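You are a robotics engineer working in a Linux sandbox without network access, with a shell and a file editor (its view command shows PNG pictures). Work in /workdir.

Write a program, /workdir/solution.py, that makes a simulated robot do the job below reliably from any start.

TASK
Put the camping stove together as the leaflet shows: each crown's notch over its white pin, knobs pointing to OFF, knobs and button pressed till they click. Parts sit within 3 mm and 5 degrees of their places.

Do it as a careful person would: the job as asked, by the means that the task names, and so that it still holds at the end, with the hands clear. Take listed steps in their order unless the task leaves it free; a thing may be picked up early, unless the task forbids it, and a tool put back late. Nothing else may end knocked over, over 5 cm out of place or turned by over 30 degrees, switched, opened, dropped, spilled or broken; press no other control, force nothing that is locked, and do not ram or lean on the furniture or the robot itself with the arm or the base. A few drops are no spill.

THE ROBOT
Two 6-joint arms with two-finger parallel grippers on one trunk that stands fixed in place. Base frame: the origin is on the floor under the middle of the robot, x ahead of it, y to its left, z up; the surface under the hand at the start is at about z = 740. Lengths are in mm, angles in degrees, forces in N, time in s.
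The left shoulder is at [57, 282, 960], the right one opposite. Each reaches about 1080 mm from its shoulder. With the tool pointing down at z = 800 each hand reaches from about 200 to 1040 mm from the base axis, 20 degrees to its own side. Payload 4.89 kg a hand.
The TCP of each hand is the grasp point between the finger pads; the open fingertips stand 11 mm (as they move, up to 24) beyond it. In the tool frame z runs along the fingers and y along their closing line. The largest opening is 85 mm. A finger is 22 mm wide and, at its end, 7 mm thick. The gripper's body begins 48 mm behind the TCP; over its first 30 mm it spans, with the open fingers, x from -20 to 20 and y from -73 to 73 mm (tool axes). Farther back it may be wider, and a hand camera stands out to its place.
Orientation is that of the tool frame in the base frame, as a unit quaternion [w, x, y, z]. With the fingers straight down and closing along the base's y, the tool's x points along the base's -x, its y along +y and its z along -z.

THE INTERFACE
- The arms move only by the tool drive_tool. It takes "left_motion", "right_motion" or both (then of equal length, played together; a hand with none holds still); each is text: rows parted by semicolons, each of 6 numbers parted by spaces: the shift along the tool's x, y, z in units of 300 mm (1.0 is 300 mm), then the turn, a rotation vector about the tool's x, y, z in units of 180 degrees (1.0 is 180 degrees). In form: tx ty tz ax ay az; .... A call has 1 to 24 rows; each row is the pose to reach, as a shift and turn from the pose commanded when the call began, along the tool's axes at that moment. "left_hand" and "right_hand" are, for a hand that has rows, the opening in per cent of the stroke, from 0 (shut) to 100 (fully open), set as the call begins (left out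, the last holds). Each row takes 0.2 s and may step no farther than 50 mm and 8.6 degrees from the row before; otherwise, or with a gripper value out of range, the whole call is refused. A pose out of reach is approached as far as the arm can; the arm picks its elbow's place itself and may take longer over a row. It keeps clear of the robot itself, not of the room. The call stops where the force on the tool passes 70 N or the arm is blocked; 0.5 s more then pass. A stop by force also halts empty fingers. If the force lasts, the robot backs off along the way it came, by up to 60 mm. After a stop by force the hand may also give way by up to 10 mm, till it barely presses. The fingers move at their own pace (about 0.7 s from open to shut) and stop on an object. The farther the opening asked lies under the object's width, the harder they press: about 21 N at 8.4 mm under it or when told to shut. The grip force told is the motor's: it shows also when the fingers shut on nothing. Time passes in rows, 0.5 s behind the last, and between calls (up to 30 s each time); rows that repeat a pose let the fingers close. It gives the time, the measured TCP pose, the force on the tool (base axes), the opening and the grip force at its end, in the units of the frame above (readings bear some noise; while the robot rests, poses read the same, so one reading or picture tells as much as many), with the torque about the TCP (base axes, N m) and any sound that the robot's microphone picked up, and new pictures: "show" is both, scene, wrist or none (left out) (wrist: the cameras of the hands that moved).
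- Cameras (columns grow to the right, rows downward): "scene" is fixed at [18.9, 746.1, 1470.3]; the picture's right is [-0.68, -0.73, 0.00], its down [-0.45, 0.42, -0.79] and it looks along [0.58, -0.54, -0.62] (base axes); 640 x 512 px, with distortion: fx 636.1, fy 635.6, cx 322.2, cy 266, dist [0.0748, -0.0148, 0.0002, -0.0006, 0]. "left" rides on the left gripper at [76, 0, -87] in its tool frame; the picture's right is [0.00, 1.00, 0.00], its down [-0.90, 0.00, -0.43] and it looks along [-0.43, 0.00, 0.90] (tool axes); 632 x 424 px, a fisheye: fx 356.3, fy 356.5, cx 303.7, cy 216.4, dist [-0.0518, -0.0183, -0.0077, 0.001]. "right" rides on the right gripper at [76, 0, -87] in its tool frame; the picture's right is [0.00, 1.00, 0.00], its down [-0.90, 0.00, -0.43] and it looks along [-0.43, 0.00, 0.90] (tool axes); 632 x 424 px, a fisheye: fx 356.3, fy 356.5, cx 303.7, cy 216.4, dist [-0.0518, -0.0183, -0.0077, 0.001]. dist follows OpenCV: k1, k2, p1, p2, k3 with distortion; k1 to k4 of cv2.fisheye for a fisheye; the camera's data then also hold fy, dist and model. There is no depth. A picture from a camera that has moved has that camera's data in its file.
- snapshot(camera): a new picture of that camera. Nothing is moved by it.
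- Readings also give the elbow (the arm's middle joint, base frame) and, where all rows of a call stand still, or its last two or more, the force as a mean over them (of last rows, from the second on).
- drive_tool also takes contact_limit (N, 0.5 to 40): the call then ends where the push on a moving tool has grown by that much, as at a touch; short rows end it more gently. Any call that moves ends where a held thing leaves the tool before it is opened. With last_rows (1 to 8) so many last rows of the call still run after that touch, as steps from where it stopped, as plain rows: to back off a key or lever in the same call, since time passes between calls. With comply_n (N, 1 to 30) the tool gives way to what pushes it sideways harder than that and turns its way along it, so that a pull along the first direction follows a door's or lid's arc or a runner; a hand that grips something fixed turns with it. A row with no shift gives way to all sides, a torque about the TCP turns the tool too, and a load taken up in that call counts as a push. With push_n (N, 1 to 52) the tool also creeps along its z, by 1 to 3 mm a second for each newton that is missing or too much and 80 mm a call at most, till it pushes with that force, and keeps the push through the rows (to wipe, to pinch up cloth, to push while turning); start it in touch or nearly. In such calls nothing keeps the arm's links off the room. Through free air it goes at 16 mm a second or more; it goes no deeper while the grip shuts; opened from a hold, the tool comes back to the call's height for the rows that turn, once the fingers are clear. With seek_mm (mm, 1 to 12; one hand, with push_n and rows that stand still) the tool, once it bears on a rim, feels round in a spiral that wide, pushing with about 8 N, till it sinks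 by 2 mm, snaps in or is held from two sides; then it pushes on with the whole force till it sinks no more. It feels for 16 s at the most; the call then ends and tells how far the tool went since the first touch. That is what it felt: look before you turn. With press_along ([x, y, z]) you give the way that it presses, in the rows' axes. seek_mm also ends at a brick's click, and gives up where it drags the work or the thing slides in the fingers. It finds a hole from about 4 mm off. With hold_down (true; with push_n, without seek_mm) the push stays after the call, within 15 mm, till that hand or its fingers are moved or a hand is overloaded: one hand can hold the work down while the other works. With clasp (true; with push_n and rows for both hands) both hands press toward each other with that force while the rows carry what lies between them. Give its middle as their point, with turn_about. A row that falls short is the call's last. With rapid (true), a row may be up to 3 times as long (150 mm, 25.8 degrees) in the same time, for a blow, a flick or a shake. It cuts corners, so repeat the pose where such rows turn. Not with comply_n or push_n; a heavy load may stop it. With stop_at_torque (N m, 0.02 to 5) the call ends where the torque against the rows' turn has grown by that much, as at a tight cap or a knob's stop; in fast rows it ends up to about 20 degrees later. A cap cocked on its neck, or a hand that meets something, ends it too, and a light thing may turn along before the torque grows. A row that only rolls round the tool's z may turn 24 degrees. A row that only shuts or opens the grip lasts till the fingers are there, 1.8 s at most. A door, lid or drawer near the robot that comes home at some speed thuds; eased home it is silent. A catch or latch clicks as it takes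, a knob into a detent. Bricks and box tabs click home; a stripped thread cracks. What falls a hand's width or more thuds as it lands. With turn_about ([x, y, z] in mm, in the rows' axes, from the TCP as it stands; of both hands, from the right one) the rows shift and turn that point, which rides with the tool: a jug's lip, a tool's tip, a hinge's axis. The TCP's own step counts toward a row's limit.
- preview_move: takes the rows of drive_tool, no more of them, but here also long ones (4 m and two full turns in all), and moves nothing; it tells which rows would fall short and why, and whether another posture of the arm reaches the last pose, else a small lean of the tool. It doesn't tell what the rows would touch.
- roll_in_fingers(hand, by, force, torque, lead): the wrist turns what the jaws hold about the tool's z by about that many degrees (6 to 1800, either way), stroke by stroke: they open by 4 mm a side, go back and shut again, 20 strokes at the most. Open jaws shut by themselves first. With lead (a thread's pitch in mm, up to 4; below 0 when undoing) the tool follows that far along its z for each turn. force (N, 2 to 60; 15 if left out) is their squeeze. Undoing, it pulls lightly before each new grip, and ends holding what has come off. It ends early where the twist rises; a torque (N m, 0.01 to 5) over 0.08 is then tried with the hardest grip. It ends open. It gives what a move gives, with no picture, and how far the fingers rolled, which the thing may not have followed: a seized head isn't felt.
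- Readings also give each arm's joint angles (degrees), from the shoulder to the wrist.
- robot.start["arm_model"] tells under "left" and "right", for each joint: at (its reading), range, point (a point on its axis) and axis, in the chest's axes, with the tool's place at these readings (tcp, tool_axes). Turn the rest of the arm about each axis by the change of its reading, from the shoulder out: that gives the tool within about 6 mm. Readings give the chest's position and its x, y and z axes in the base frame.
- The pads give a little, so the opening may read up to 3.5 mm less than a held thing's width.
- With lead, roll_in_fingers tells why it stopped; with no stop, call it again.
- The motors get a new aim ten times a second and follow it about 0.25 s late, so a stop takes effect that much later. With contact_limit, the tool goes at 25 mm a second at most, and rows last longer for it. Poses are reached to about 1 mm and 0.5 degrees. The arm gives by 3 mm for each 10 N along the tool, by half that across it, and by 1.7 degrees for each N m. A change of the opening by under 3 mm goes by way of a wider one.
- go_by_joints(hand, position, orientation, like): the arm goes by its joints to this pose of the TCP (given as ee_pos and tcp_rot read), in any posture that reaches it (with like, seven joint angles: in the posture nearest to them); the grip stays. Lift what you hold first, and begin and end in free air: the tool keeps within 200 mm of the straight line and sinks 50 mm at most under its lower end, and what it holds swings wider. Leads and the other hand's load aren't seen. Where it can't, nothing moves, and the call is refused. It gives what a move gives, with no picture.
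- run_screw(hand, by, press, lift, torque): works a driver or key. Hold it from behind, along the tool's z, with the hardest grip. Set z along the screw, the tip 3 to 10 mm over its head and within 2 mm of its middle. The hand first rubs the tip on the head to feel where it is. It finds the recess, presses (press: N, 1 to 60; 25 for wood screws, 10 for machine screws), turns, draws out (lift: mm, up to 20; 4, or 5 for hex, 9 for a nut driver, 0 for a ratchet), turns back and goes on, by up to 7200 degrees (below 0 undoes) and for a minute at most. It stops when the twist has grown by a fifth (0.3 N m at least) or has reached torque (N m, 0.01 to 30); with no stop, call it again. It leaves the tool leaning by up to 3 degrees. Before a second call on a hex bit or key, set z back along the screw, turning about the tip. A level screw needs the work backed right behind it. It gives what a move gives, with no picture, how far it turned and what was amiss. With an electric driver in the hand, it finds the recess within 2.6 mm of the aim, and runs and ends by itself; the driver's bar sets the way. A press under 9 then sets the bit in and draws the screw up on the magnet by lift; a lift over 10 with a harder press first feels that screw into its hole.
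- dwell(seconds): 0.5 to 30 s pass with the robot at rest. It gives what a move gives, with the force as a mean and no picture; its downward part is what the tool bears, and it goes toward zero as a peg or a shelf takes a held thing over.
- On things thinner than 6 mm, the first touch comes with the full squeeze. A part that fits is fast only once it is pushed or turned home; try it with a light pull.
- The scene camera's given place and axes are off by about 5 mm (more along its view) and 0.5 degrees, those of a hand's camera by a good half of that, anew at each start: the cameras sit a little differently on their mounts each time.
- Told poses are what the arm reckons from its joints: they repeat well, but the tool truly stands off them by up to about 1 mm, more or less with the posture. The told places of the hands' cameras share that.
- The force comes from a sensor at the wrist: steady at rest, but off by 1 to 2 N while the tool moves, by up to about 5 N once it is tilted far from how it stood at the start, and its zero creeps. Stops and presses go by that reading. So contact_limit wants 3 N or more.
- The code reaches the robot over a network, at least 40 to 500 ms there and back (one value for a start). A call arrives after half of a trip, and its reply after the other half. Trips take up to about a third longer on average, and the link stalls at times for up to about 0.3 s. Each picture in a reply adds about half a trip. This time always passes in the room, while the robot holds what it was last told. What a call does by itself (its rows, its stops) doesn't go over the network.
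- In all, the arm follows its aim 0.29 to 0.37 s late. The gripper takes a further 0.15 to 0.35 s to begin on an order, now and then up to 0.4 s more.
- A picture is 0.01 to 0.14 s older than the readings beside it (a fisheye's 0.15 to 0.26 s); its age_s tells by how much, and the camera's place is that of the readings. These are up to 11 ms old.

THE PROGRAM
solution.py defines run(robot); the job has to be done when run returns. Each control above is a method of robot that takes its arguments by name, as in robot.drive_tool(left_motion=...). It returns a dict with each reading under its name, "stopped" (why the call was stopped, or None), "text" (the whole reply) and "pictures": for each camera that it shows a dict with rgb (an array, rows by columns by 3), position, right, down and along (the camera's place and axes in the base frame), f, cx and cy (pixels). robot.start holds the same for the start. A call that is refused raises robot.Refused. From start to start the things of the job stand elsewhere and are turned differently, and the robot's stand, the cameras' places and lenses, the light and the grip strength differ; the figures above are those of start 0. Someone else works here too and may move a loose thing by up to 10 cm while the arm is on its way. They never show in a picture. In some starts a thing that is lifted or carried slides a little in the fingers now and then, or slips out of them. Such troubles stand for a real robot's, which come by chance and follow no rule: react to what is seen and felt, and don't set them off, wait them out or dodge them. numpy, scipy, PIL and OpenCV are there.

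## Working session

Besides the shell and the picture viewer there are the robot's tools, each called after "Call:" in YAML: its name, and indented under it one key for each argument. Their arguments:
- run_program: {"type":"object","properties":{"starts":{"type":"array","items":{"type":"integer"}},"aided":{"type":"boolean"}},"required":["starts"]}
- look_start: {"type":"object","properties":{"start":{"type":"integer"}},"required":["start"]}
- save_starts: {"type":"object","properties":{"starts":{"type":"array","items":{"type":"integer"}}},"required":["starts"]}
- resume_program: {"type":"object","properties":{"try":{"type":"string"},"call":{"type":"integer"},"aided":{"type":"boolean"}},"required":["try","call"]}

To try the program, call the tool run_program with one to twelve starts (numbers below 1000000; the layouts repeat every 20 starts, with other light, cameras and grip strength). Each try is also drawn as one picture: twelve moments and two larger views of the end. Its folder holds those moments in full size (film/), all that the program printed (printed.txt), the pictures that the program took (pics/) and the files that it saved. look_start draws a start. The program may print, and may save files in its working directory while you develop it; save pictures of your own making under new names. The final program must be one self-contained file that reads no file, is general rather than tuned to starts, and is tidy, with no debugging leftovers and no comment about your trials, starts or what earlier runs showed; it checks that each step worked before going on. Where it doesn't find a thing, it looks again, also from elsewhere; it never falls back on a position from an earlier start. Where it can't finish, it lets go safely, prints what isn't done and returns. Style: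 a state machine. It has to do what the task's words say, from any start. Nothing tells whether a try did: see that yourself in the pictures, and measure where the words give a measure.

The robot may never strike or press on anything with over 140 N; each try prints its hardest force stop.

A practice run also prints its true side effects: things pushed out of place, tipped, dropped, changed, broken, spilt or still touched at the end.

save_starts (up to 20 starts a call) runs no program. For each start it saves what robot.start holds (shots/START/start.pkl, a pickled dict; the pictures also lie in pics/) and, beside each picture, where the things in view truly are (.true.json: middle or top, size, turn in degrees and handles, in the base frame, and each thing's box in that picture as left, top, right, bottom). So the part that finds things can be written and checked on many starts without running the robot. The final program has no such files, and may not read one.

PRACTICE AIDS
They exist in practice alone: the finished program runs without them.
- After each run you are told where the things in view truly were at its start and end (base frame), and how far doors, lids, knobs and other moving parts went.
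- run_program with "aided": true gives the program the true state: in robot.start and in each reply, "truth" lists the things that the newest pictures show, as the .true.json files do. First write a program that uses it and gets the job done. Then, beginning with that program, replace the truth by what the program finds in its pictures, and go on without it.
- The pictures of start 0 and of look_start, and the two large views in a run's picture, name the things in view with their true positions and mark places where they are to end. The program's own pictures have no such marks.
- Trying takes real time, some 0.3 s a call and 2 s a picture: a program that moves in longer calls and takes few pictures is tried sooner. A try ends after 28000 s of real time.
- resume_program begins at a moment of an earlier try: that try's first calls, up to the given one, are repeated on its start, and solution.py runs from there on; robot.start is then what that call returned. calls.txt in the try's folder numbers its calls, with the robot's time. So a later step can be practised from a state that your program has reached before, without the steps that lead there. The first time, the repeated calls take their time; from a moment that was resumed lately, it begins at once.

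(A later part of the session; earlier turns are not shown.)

View /workdir/dev/m.png

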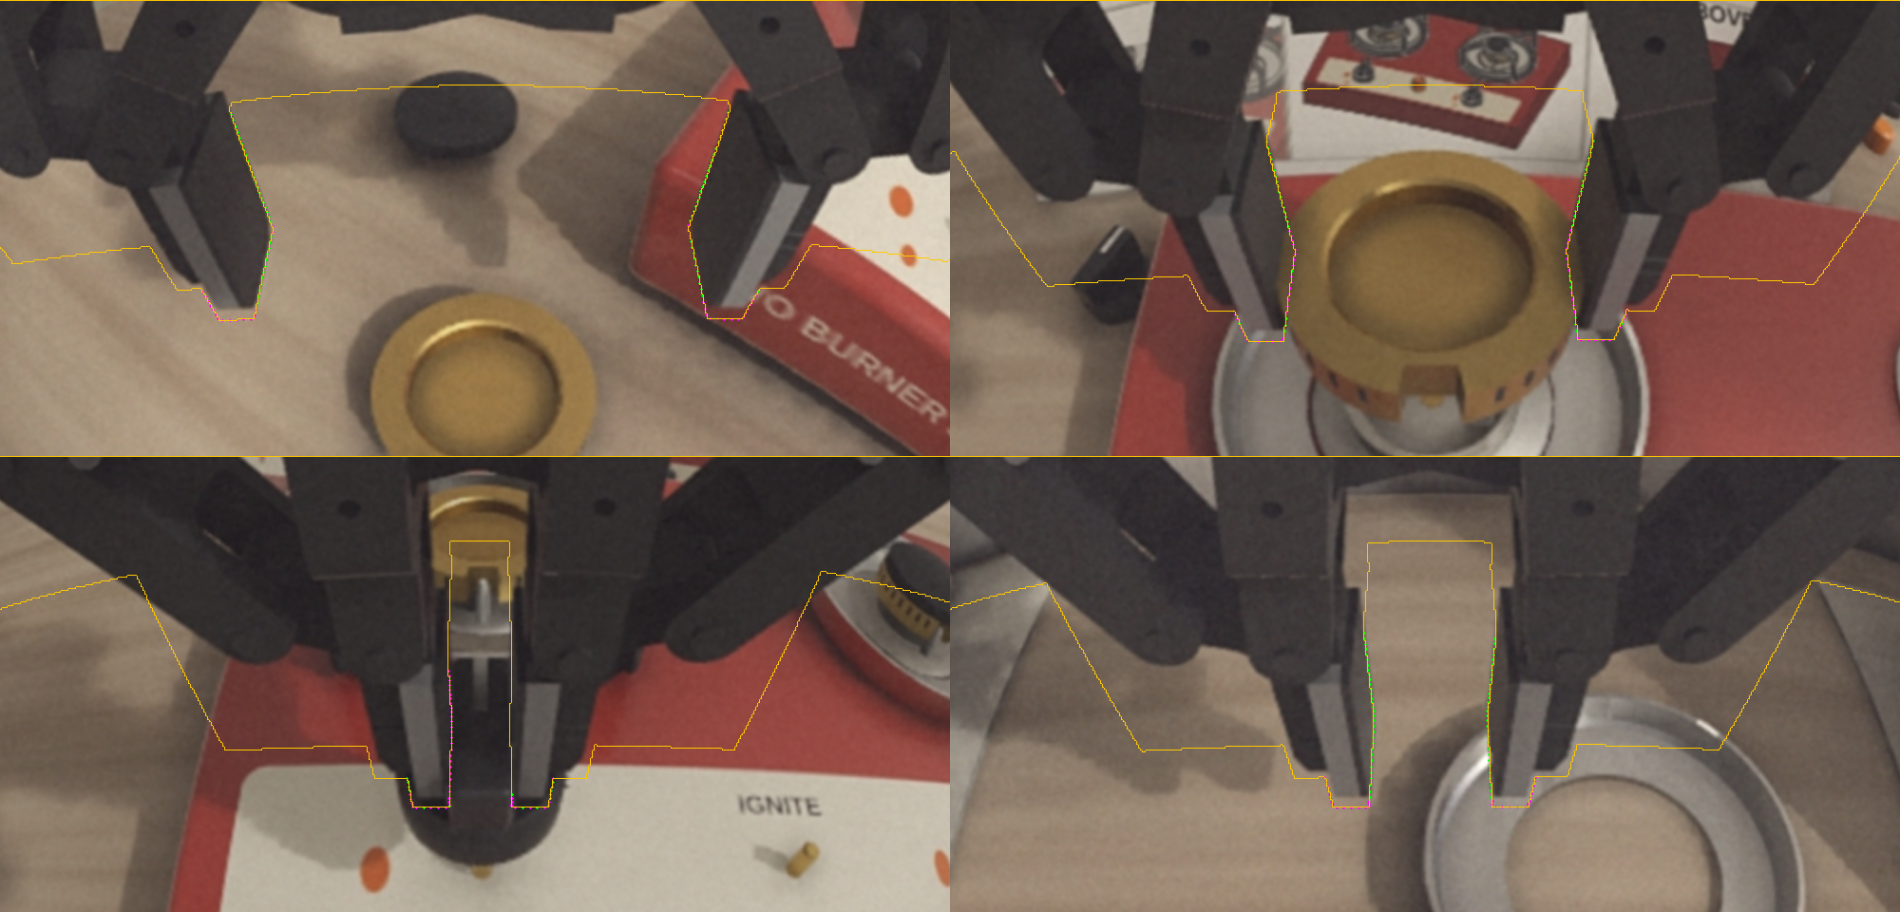

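```bash
cd /workdir; ls dev dev/src runs; cat dev/src/a_head.py dev/src/b_solids.py
```

```text
dev:
base.py
camvar.py
ex1.py
ex2.py
ex3.py
ex4.py
g1.pkl
g2.pkl
g3.pkl
lay.py
lib.py
m.png
m2.png
m3.png
m4.png
m5.png
meas1.py
meas2.py
meas3.py
meas4.py
mont.py
sc0.png
sc12.png
sc16.png
sc4.png
sc8.png
src
t1.py
vis0.py

dev/src:
a_head.py
b_solids.py
c_view.py

runs:
002_start1
003_start3
004_start3
005_start3
006_start3
"""Puts a two-burner camping stove together with a two-armed robot.

The job runs as a state machine (class Job). It surveys the table with the hand
cameras, calibrates them, and then takes the parts in the leaflet's order: drip
dishes, crowns, covers, pan supports, knobs, igniter button. Things are located
by fitting the outlines of simple solid models to the pictures.

Lengths are in mm, angles in degrees, forces in N. A pose is a 4 x 4 matrix.
"""
import itertools
from dataclasses import dataclass, field
from enum import Enum, auto
from functools import cached_property, lru_cache

import cv2
import numpy as np
from scipy.optimize import least_squares
from scipy.spatial.transform import Rotation

# --------------------------------------------------------------------------
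# Poses
# --------------------------------------------------------------------------

UP = np.array([0.0, 0.0, 1.0])


def turn(vector):
    """Rotation matrix of a rotation vector."""
    return Rotation.from_rotvec(vector, degrees=True).as_matrix()


def turn_vector(rotation):
    return Rotation.from_matrix(rotation).as_rotvec(degrees=True)


def pose_at(position=(0, 0, 0), yaw=0.0, rotation=None):
    pose = np.eye(4)
    pose[:3, :3] = turn(yaw * UP) if rotation is None else rotation
    pose[:3, 3] = position
    return pose


def inverse(pose):
    return np.linalg.inv(pose)


def apply(pose, points):
    return np.asarray(points) @ pose[:3, :3].T + pose[:3, 3]


def shifted(pose, shift):
    return pose_at(pose[:3, 3] + shift, rotation=pose[:3, :3])


def raised(pose, height):
    return shifted(pose, height * UP)


def nudged(pose, step):
    """The pose shifted by step[:3] and turned about its origin by step[3:]."""
    return pose_at(pose[:3, 3] + step[:3], rotation=turn(step[3:]) @ pose[:3, :3])


def step_between(first, second):
    """The step that nudges the first pose into the second."""
    return np.r_[second[:3, 3] - first[:3, 3], turn_vector(second[:3, :3] @ first[:3, :3].T)]


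def wrapped(angle, period=360.0):
    return (angle + period / 2) % period - period / 2


def yaw_of(pose):
    return np.degrees(np.arctan2(pose[1, 0], pose[0, 0]))


def tilt_of(pose):
    return np.degrees(np.arccos(np.clip(pose[2, 2], -1, 1)))


def gap_between(first, second):
    """Distance of two poses as seen from above."""
    return np.linalg.norm(first[:2, 3] - second[:2, 3])


def unit(vectors):
    return vectors / np.maximum(np.linalg.norm(vectors, axis=-1, keepdims=True), 1e-9)


def grid(*axes):
    """All combinations of the given values, one per row."""
    return np.stack(np.meshgrid(*axes, indexing="ij"), -1).reshape(-1, len(axes)).astype(float)


def spread(half, pitch):
    """Evenly spaced values from -half to half, zero among them."""
    count = int(np.ceil(half / pitch))
    return np.linspace(-half, half, 2 * count + 1)


# --------------------------------------------------------------------------
# Solid models
# --------------------------------------------------------------------------

NOTHING, WOOD, RED, CREAM, STEEL, BRASS, BLACK, ORANGE, WHITE, HAND = range(10)
COLOURS = np.array([
    (120, 115, 112), (160, 138, 115), (160, 66, 63), (198, 190, 172), (140, 134, 128),
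    (160, 124, 64), (58, 54, 55), (198, 104, 48), (190, 184, 176), (58, 54, 55)], float)
EDGE_PITCH = 1.5


class Shape:
    """A box or an upright cylinder, less the shapes that are cut out of it."""

    def __init__(self, is_round, low, high, material, yaw=0.0, cuts=(), traced=True):
        low, high = np.array(low, float), np.array(high, float)
        self.is_round, self.material, self.cuts, self.traced = is_round, material, cuts, traced
        self.half = (high - low) / 2
        self.pose = pose_at(yaw=yaw) @ pose_at((low + high) / 2)
        self.to_local = inverse(self.pose)

    def span(self, origin, rays):
        """Where rays enter and leave the uncut shape, and the axes of those two faces."""
        start = apply(self.to_local, origin) / self.half
        along = rays @ self.to_local[:3, :3].T / self.half
        along[np.abs(along) < 1e-9] = 1e-9
        a, b = (-1 - start) / along, (1 - start) / along
        near, far = np.minimum(a, b), np.maximum(a, b)
        if self.is_round:
            square = along[:, 0] ** 2 + along[:, 1] ** 2
            middle = -(along[:, :2] @ start[:2]) / square
            half = middle ** 2 - (start[:2] @ start[:2] - 1) / square
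            half = np.where(half > 0, np.sqrt(np.abs(half)), -np.inf)
            near[:, :2], far[:, :2] = (middle - half)[:, None], (middle + half)[:, None]
        return near.max(1), far.min(1), near.argmax(1), far.argmin(1)

    def hit(self, origin, rays):
        """Distance to the first hit of each ray (inf for none) and the axis of the face hit."""
        enter, leave, face, _ = self.span(origin, rays)
        spans = [cut.span(origin, rays) for cut in self.cuts]
        for cut_enter, cut_leave, _, cut_face in spans + spans[:-1]:
            within = (cut_enter <= enter + 1e-6) & (enter < cut_leave)
            enter, face = np.where(within, cut_leave, enter), np.where(within, cut_face, face)
        return np.where((enter < leave - 1e-6) & (enter > 0), enter, np.inf), face

    def distance(self, points):
        """Signed distance of points from the uncut shape."""
        local = np.abs(apply(self.to_local, points))
        if self.is_round:
            over = np.stack([np.hypot(local[:, 0], local[:, 1]) - self.half[0],
                             local[:, 2] - self.half[2]], 1)
        else:
            over = local - self.half
        return np.linalg.norm(np.maximum(over, 0), axis=1) + np.minimum(over.max(1), 0)

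    def edges(self, pitch):
        """Points along the shape's edges, and the edges' directions there."""
        points, tangents = [], []
        if self.is_round:
            count = max(12, int(2 * np.pi * self.half[0] / pitch))
            angles = np.arange(count) * 2 * np.pi / count
            for end in (-1, 1):
                points.append(np.c_[np.cos(angles), np.sin(angles), np.full(count, end)])
                tangents.append(np.c_[-np.sin(angles), np.cos(angles), np.zeros(count)])
        else:
            for axis, a, b in itertools.product(range(3), (-1, 1), (-1, 1)):
                count = int(round(2 * self.half[axis] / pitch))
                along = (np.arange(count) + 0.5) * 2 / max(count, 1) - 1
                points.append(np.roll(np.c_[along, np.full(count, a), np.full(count, b)], axis, 1))
                tangents.append(np.tile(np.eye(3)[axis], (count, 1)))
        return (apply(self.pose, np.vstack(points) * self.half),
                unit(np.vstack(tangents) * self.half) @ self.pose[:3, :3].T)

    def flanks(self, eye):
        """Points along the two side lines of a cylinder as seen from the eye, and directions."""
        x, y, _ = apply(self.to_local, eye)
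        count = int(2 * self.half[2] / EDGE_PITCH)
        if not self.is_round or count < 3 or np.hypot(x, y) < 1.5 * self.half[0]:
            return np.empty((0, 3)), np.empty((0, 3))
        angles = np.arctan2(y, x) + np.array([-1, 1]) * np.arccos(self.half[0] / np.hypot(x, y))
        angle, height = grid(angles, np.linspace(-0.8, 0.8, count)).T
        points = np.c_[np.cos(angle), np.sin(angle), height] * self.half
        return apply(self.pose, points), np.tile(UP, (len(points), 1))


def box(low, high, material=NOTHING, **options):
    return Shape(False, low, high, material, **options)


def cylinder(radius, bottom, top, material=NOTHING, at=(0, 0), **options):
    radii = np.broadcast_to(radius, 2)
    return Shape(True, [*(at - radii), bottom], [*(at + radii), top], material, **options)


class Model:
    """A rigid thing made of shapes."""

    def __init__(self, *shapes, pitch=EDGE_PITCH):
        self.shapes, self.pitch = shapes, pitch
        corners = np.vstack([apply(s.pose, grid(*[(-1, 1)] * 3) * s.half) for s in shapes])
        self.low, self.high = corners.min(0), corners.max(0)
        self.middle = (self.low + self.high) / 2
        self.extent = np.linalg.norm(self.high - self.middle)

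    @cached_property
    def edges(self):
        return [part.edges(self.pitch) for shape in self.shapes if shape.traced
                for part in (shape, *shape.cuts)]

    @cached_property
    def skin(self):
        """Points on the model, for keeping it clear of other things."""
        return np.vstack([shape.edges(10.0)[0] for shape in self.shapes])

    def outline(self, eye):
        """Points and directions of all lines that may show to the eye."""
        lines = self.edges + [shape.flanks(eye) for shape in self.shapes if shape.traced]
        return np.vstack([p for p, _ in lines]), np.vstack([t for _, t in lines])

    def distance(self, points):
        return np.min([shape.distance(points) for shape in self.shapes], axis=0)


def cast(scene, origin, rays):
    """First hits of rays in a list of (model, pose): distance, list index, material, face axis."""
    depth = np.full(len(rays), np.inf)
    owner, material, face = (np.full(len(rays), value) for value in (-1, NOTHING, 0))
    for index, (model, pose) in enumerate(scene):
        middle = apply(pose, model.middle) - origin
        near = np.flatnonzero(middle @ middle - (rays @ middle) ** 2 < model.extent ** 2)
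        if len(near) == 0:
            continue
        local_origin, local_rays = apply(inverse(pose), origin), rays[near] @ pose[:3, :3]
        for shape in model.shapes:
            distance, axis = shape.hit(local_origin, local_rays)
            first = distance < depth[near]
            where = near[first]
            depth[where], face[where] = distance[first], axis[first]
            owner[where], material[where] = index, shape.material
    return depth, owner, material, face


# The stove's origin is in the middle of its top, with x towards its back.
STOVE_HEIGHT = 62.0
BURNER_X, STEM_X, SIDE_Y = 35.0, -85.0, 95.0


def stove_model():
    shapes = [box((-125, -190, -STOVE_HEIGHT), (125, 190, -0.2), RED, traced=False),
              box((125, -145, -42), (145, -125, -26), BRASS, traced=False),
              box((-116.1, -170, -0.2), (-50, 170, 0), CREAM)]
    for y, cup in ((SIDE_Y, 23.0), (-SIDE_Y, 17.0)):
        shapes += [cylinder(32.4, 1.2, 1.8, STEEL, (BURNER_X, y)),
                   cylinder(cup, 0, 14, STEEL, (BURNER_X, y), traced=False),
                   cylinder(2.5, 0, 22, WHITE, (BURNER_X - cup - 3, y), traced=False),
                   cylinder((6.9, 4.15), 0, 0.05, ORANGE, (STEM_X - 0.1, y + 30)),
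                   cylinder((3.9, 2.55), 0, 0.05, ORANGE, (STEM_X - 20.1, y + 24))]
    shapes += [cylinder(3, 0, 14, BRASS, (STEM_X, y), traced=False) for y in (SIDE_Y, 0, -SIDE_Y)]
    return Model(*shapes, pitch=2.5)


def crown_model(radius):
    """The notch lies on the -x side."""
    recess = cylinder(radius - 9, 14, 21)
    notch = box((-radius, -5.5, 9), (7 - radius, 5.5, 21))
    return Model(cylinder(radius, 9, 21, BRASS, cuts=(recess, notch)),
                 cylinder(radius - 10.5, 0, 9, BRASS, traced=False))


def cover_model(radius):
    return Model(cylinder(radius, 6, 12.8, BLACK),
                 cylinder(radius - 11, 0, 6, BLACK, traced=False))


def support_model():
    shapes = [cylinder(64.3, 0, 8, BLACK, cuts=(cylinder(57, 0, 8),))]
    for yaw in (45, 135, 225, 315):
        shapes += [box((27, -2, 40), (67, 2, 50), BLACK, yaw=yaw),
                   box((57, -2, 0), (67, 2, 40), BLACK, yaw=yaw)]
    return Model(*shapes, pitch=2.5)


STOVE = stove_model()
DISH = Model(cylinder(55, 0, 16, STEEL, cuts=(cylinder(53.3, 2.5, 16), cylinder(33.2, 0, 2.5))),
             pitch=2.5)
KNOB = Model(cylinder(16.5, 0, 11.5, BLACK), box((-15.5, -6, 11.5), (16, 6, 26.8), BLACK),
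             box((1.5, -1.45, 26.8), (15.5, 1.45, 27), WHITE), pitch=1.2)
BUTTON = Model(cylinder(10.5, 0, 16, ORANGE), cylinder(8.3, 16, 18, ORANGE), pitch=1.2)
TABLE = Model(box((-2000, -2000, -30), (2000, 2000, 0), WOOD, traced=False))


def fingertip(opening):
    """How far the fingertips stand beyond the TCP; the fingers swing on links."""
    return np.sqrt(57.5 ** 2 - (opening / 2 - 5.5) ** 2) - 33.0


@lru_cache(maxsize=None)
def hand_model(opening):
    """The gripper in the tool frame. Only the pads are exact; the rest is generous."""
    inner, tip = opening / 2, fingertip(opening)
    shapes = [box((-20, -73, -78), (20, 73, -48), HAND, traced=False),
              cylinder(45, -190, -78, HAND, traced=False)]
    for yaw in (0, 180):
        shapes += [
            box((-11, inner, tip - 37.5), (11, inner + 7.3, tip), HAND, yaw=yaw),
            box((-9, inner + 7.3, tip - 37.5), (9, inner + 14, tip - 8), HAND, yaw=yaw, traced=False),
            box((-20, inner - 1, -50), (20, inner + 33, tip - 35), HAND, yaw=yaw, traced=False)]
    return Model(*shapes)
```

```bash
cd /workdir; cat dev/src/c_view.py dev/lib.py dev/t1.py; cat dev/base.py
```

```text
# --------------------------------------------------------------------------
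# Pictures and the fitting of models to them
# --------------------------------------------------------------------------

NOMINAL_MOUNT = pose_at((76, 0, -87), rotation=turn((0, -25.53, 0)) @ turn((0, 0, 90)))
DARK_LEVEL = 8.0
LOG_COLOURS = np.log(COLOURS + DARK_LEVEL)
LENS_LIMIT = 330.0


@dataclass
class Camera:
    """A hand camera: its pose in the tool frame, and what evens out its colours."""
    mount: np.ndarray = field(default_factory=NOMINAL_MOUNT.copy)
    balance: np.ndarray = field(default_factory=lambda: np.zeros(3))


class View:
    """A fisheye picture of a hand camera, with the tool's pose and opening at that moment."""

    def __init__(self, picture, camera, tool, opening):
        self.camera, self.tool = camera, tool
        self.hand = (hand_model(round(opening * 5) / 5), tool)
        self.focal = np.array([picture["f"], picture["fy"]])
        self.centre = np.array([picture["cx"], picture["cy"]])
        self.distortion = np.r_[np.asarray(picture["dist"])[::-1], 1.0]
        self.rgb = cv2.GaussianBlur(np.asarray(picture["rgb"], np.float32), (0, 0), 0.7)
        self.size = np.array(self.rgb.shape[1::-1])

    @property
    def eye(self):
        return self.tool @ self.camera.mount

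    @cached_property
    def log(self):
        return np.log(cv2.GaussianBlur(self.rgb, (0, 0), 0.8) + DARK_LEVEL)

    @cached_property
    def slopes(self):
        """Change of the log colour over 3 px, along columns and along rows."""
        return np.stack([cv2.Sobel(self.log, cv2.CV_32F, *order) * 3 / 8
                         for order in ((1, 0), (0, 1))], 2)

    def project(self, points):
        local = apply(inverse(self.eye), points)
        off_axis = np.hypot(local[..., 0], local[..., 1]) + 1e-9
        angle = np.minimum(np.arctan2(off_axis, local[..., 2]), 1.25)
        scale = angle * np.polyval(self.distortion, angle ** 2) / off_axis
        return self.centre + self.focal * scale[..., None] * local[..., :2]

    def rays(self, pixels):
        flat = (pixels - self.centre) / self.focal
        radius = np.minimum(np.linalg.norm(flat, axis=-1), 0.98) + 1e-9
        angle = radius
        for _ in range(10):
            angle = radius / np.polyval(self.distortion, angle ** 2)
        return np.c_[unit(flat) * np.sin(angle)[:, None], np.cos(angle)] @ self.eye[:3, :3].T

    def holds(self, pixels, margin=4):
        return (np.all((pixels > margin) & (pixels < self.size - 1 - margin), axis=-1)
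                & (np.linalg.norm(pixels - self.centre, axis=-1) < LENS_LIMIT - margin))

    def sample(self, image, pixels):
        """Values of an image at a two-dimensional array of pixels."""
        pixels = pixels.astype(np.float32)
        return cv2.remap(image, pixels[..., 0], pixels[..., 1], cv2.INTER_LINEAR,
                         borderMode=cv2.BORDER_REPLICATE)

    def motion(self, points, pivot):
        """Pixel motion of points for each of the six parts of a step about the pivot."""
        pixels = self.project(points)
        by_shift = np.stack([self.project(points + 0.1 * axis) - pixels for axis in np.eye(3)], -1)
        by_turn = np.cross((points - pivot)[:, None], by_shift) * np.radians(1)
        return np.concatenate([by_shift, by_turn], -1) * 10


class Outline:
    """The edges that a model is expected to show in a view, and what they should look like."""

    def __init__(self, view, model, pose, others):
        eye = view.eye[:3, 3]
        points, tangents = model.outline(apply(inverse(pose), eye))
        points, tangents = apply(pose, points), tangents @ pose[:3, :3].T
        pixels = view.project(points)
        normals = unit(view.project(points + 0.1 * tangents) - pixels)[:, ::-1] * (1, -1)

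        offsets = np.array([-0.7, 0.7, -3.0, 3.0])[:, None, None]
        rays = view.rays((pixels + offsets * normals).reshape(-1, 2))
        scene = [(model, pose), *others]
        depth, owner, material, face = (a.reshape(4, -1) for a in cast(scene, eye, rays))
        behind = np.linalg.norm(points - eye, axis=1) - depth[:2]
        own = (owner[:2] == 0) & (np.abs(behind) < 6)
        keep = own.any(0) & (behind.min(0) < 1) & (behind.max(0) < 6) & view.holds(pixels)
        keep &= ~((material == HAND) & (owner != 0)).any(0)

        contrast = LOG_COLOURS[material[1]] - LOG_COLOURS[material[0]]
        shade = contrast.mean(1)
        tint = contrast - shade[:, None]
        border = (np.abs(shade) > 0.5) | (np.linalg.norm(tint, axis=1) > 0.1)
        crease = (np.isin(material[0], (STEEL, BRASS)) & (material[0] == material[1])
                  & ((face[0] != face[1]) | (np.abs(behind[0] - behind[1]) > 2)))
        keep &= border | crease

        self.view, self.pose = view, pose
        self.points, self.pixels, self.normals = points[keep], pixels[keep], normals[keep]
        self.shade = (np.sign(shade) * (np.abs(shade) > 0.5))[keep]
        self.tint = (tint / np.maximum(np.linalg.norm(tint, axis=1), 0.15)[:, None])[keep]
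        self.motion = view.motion(self.points, pose[:3, 3])

    def __len__(self):
        return len(self.points)

    def response(self, change):
        """How much changes of log colour (points x samples x 3) look like the expected edges."""
        shade = change.mean(-1)
        shade = np.where(self.shade[:, None] == 0, 0.6 * np.abs(shade), self.shade[:, None] * shade)
        return shade + np.einsum("nsc,nc->ns", change, self.tint)

    def sweep(self, steps):
        """For each of many small steps of the model, how well the picture supports it."""
        pixels = self.pixels[:, None] + np.einsum("nij,sj->nsi", self.motion, steps)
        column, row = np.clip(np.round(pixels).astype(int), 0, self.view.size - 1).transpose(2, 0, 1)
        change = np.einsum("nsic,ni->nsc", self.view.slopes[row, column], self.normals)
        response = np.maximum(self.response(change), 0)
        return (response / (response + 0.12)).mean(0)

    def measure(self, reach):
        """Offset (px) and strength of the best edge across each point, within the reach."""
        offsets = np.arange(-reach - 1.5, reach + 1.6, 0.5)
        line = self.pixels[:, None] + offsets[:, None] * self.normals[:, None]
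        along = self.normals[:, None, ::-1] * (1, -1)
        profile = np.mean([self.view.sample(self.view.rgb, line + k * along) for k in (-1, 0, 1)], 0)
        profile = profile / (profile.mean(1, keepdims=True) + DARK_LEVEL)
        response = self.response(profile[:, 4:] - profile[:, :-4])
        before, here, after = response[:, :-2], response[:, 1:-1], response[:, 2:]
        offsets = offsets[3:-3]
        peaks = np.where((here >= before) & (here > after), here, 0)
        best = np.arange(len(self)), (peaks / (1 + (offsets / reach) ** 2)).argmax(1)
        curve = np.minimum(before[best] - 2 * here[best] + after[best], -1e-6)
        return offsets[best[1]] + np.clip(0.25 * (before - after)[best] / curve, -0.3, 0.3), peaks[best]


@dataclass
class Fit:
    pose: np.ndarray
    support: float = 0.0                # share of the expected edges that were found
    count: int = 0                      # edge points found
    information: np.ndarray = field(default_factory=lambda: np.zeros((6, 6)))


def leeway(sigmas, axes=np.eye(3)):
    """Information matrix of a step whose parts along the given axes have these sigmas."""
    frame = np.kron(np.eye(2), axes)
    return frame @ np.diag(np.asarray(sigmas, float) ** -2) @ frame.T


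def fit(views, model, pose, others, prior, reaches=(4, 2.5, 1.5, 1.5), expected=None):
    """Refines a pose till the model's outline lies on the edges in the views."""
    expected = pose if expected is None else expected
    result = Fit(pose)
    for reach in reaches:
        hands = [[] if model is view.hand[0] else [view.hand] for view in views]
        outlines = [Outline(v, model, result.pose, hand + others) for v, hand in zip(views, hands)]
        outlines = [outline for outline in outlines if len(outline)]
        if sum(map(len, outlines)) < 10:
            return Fit(result.pose)
        offset, strength = np.hstack([outline.measure(reach) for outline in outlines])
        jacobian = np.vstack([np.einsum("ni,nij->nj", o.normals, o.motion) for o in outlines])
        trust = np.clip((strength - 0.03) / 0.12, 0, 1)
        pull, step = prior @ step_between(result.pose, expected), np.zeros(6)
        for scale in np.geomspace(reach, max(0.4, reach / 5), 6):
            weights = trust / (1 + ((offset - jacobian @ step) / scale) ** 2) ** 2
            information = jacobian.T @ (weights[:, None] * jacobian)
            step = np.linalg.solve(information + prior, jacobian.T @ (weights * offset) + pull)
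        found = (strength > 0.05) & (np.abs(offset - jacobian @ step) < 1.0)
        result = Fit(nudged(result.pose, step), found.mean(), int(found.sum()), information)
    return result


import glob,pickle,json,sys,time
for _f in sorted(glob.glob('/workdir/dev/src/[a-y]_*.py')):
    exec(compile(open(_f).read(),_f,'exec'),globals())
np.set_printoptions(precision=2,suppress=True,linewidth=200)
def qpose(p,q): return pose_at(p,rotation=Rotation.from_quat([q[1],q[2],q[3],q[0]]).as_matrix())
def tile(ims,cols,out,maxw=1900):
    h=max(i.shape[0] for i in ims);w=max(i.shape[1] for i in ims)
    ims=[cv2.copyMakeBorder(np.ascontiguousarray(i),0,h-i.shape[0],0,w-i.shape[1],0) for i in ims]
    while len(ims)%cols: ims.append(ims[0]*0)
    m=np.vstack([np.hstack(ims[i:i+cols]) for i in range(0,len(ims),cols)])
    if m.shape[1]>maxw: m=cv2.resize(m,None,fx=maxw/m.shape[1],fy=maxw/m.shape[1],interpolation=cv2.INTER_AREA)
    cv2.imwrite(out,m)
def draw(view,items,sc=2,crop=None,text='',size=None):
    """items: (model,pose,others)"""
    im=cv2.resize(np.clip(view.rgb[...,::-1]*(150/np.percentile(view.rgb,80)),0,255).astype(np.uint8),None,fx=sc,fy=sc,interpolation=cv2.INTER_CUBIC)
    px=[]
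    for model,pose,others in items:
        o=Outline(view,model,pose,([] if model is view.hand[0] else [view.hand])+others)
        if not len(o): continue
        off,st=o.measure(1.5); px.append(o.pixels)
        for u,a,b in zip((o.pixels+.5)*sc-.5,off,st):
            cv2.circle(im,tuple(np.round(u).astype(int)),1,(0,255,0) if b>.05 and abs(a)<1 else (255,0,255),-1)
    if crop is not None and px:
        p=px[0]; lo=np.maximum(p.min(0)-crop,0).astype(int)*sc; hi=(p.max(0)+crop).astype(int)*sc
        im=im[lo[1]:hi[1],lo[0]:hi[0]]
    im=np.ascontiguousarray(im[::-1,::-1])
    if size: k=size/max(im.shape[:2]); im=cv2.resize(im,None,fx=k,fy=k,interpolation=cv2.INTER_AREA)
    cv2.putText(im,text,(3,13),0,.45,(0,255,255),1)
    return im
from lib import *
S=pickle.load(open('/workdir/runs/006_start3/shots.pkl','rb'))
cam=Camera(nudged(NOMINAL_MOUNT,np.array([-.15,-.59,-4.6,-.3,-.16,-.05])))
def V(n,k=0):
    p=[s for s in S if s['name']==n][k]; return View(p,cam,qpose(p['tcp'],p['quat']),p['opening'])
ims=[]
for n in ['large burner crown pre','large burner crown hover','stove knob hover','drip dish pre']:
    v=V(n)
    px=grid(np.arange(632),np.arange(424)); t=time.time()
    d,o,m,f=cast([v.hand],v.eye[:3,3],v.rays(px))
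    mask=(o==0).reshape(632,424).T.astype(np.uint8)
    im=draw(v,[(v.hand[0],v.tool,[(TABLE,pose_at((0,0,740)))])],2)
    cs,_=cv2.findContours(cv2.resize(mask,None,fx=2,fy=2)[::-1,::-1].copy(),cv2.RETR_LIST,cv2.CHAIN_APPROX_NONE)
    cv2.drawContours(im,cs,-1,(0,200,255),1)
    ims.append(im[:480,150:1150])
tile(ims,2,'m.png')
import numpy as np, cv2, json, pickle
from scipy.spatial.transform import Rotation as Rot

def quat_R(q):
    return Rot.from_quat([q[1], q[2], q[3], q[0]]).as_matrix()
def R_quat(R):
    q = Rot.from_matrix(R).as_quat()
    return [float(q[3]), float(q[0]), float(q[1]), float(q[2])]
DOWN = np.diag([-1.0, 1.0, -1.0])
def Rz(a): return Rot.from_euler('z', a, degrees=True).as_matrix()
def Ry(a): return Rot.from_euler('y', a, degrees=True).as_matrix()
def Rx(a): return Rot.from_euler('x', a, degrees=True).as_matrix()
def down(yaw=0.0, pitch=0.0):
    """pitch>0: fingers point ahead"""
    return Rz(yaw) @ Ry(-pitch) @ DOWN
CAM_P = np.array([76.0, 0, -87.0])

class Arm:
    def __init__(s, robot, side):
        s.r, s.side = robot, side
        s.last = robot.start
        s.p = np.array(robot.start[side + '_ee_pos'], float)
        s.R = quat_R(robot.start[side + '_tcp_rot'])
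    def read(s, rep):
        s.last = rep
        s.mp = np.array(rep[s.side + '_ee_pos'], float)
        s.mR = quat_R(rep[s.side + '_tcp_rot'])
        s.F = np.array(rep[s.side + '_ft_force'], float)
        s.open = rep[s.side + '_opening']
    def go(s, p, R=None, step=45.0, hand=None, hold=0, **kw):
        p = np.array(p, float); R = s.R if R is None else R
        while True:
            d = s.R.T @ (p - s.p); rv = Rot.from_matrix(s.R.T @ R).as_rotvec(degrees=True)
            n = max(1, int(np.ceil(max(np.linalg.norm(d) / step, np.linalg.norm(rv) / 8.2))))
            m = min(n, 24 - hold)
            rows = [np.r_[d * i / n / 300, rv * i / n / 180] for i in range(1, m + 1)]
            if m == n: rows += [rows[-1]] * hold
            a = {s.side + '_motion': ';'.join(' '.join('%.6f' % v for v in r) for r in rows)}
            if hand is not None: a[s.side + '_hand'] = hand
            k = dict(kw)
            if m < n: k.pop('show', None)
            rep = s.r.drive_tool(**a, **k)
            s.read(rep)
            s.p = s.p + s.R @ (d * m / n); s.R = s.R @ Rot.from_rotvec(rv * m / n, degrees=True).as_matrix()
            if rep['stopped']:
                print('STOP', rep['stopped']); s.p, s.R = s.mp, s.mR
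                return rep
            if m == n: return rep
    def look(s, target, dist, yaw=0, pitch=-25.5, name=None):
        R = down(yaw, pitch)
        along = R @ np.array([-0.431, 0, 0.902])
        p = np.array(target, float) - along * dist - R @ CAM_P
        rep = s.go(p, R, hold=2, show='wrist')
        print(name, np.round(p, 1), s.mp, rep['stopped'])
        keep(rep, s.side, name)
        return rep['pictures'][s.side]

SHOTS=[]
def keep(rep, side, name):
    p=dict(rep['pictures'][side]); p['name']=name; p['side']=side
    p['tcp']=np.array(rep[side+'_ee_pos']); p['quat']=np.array(rep[side+'_tcp_rot']); p['opening']=rep[side+'_opening']
    p['joints']=rep[side+'_joint angles']; p['truth']=rep.get('truth')
    SHOTS.append(p); pickle.dump(SHOTS,open('shots.pkl','wb'))
```

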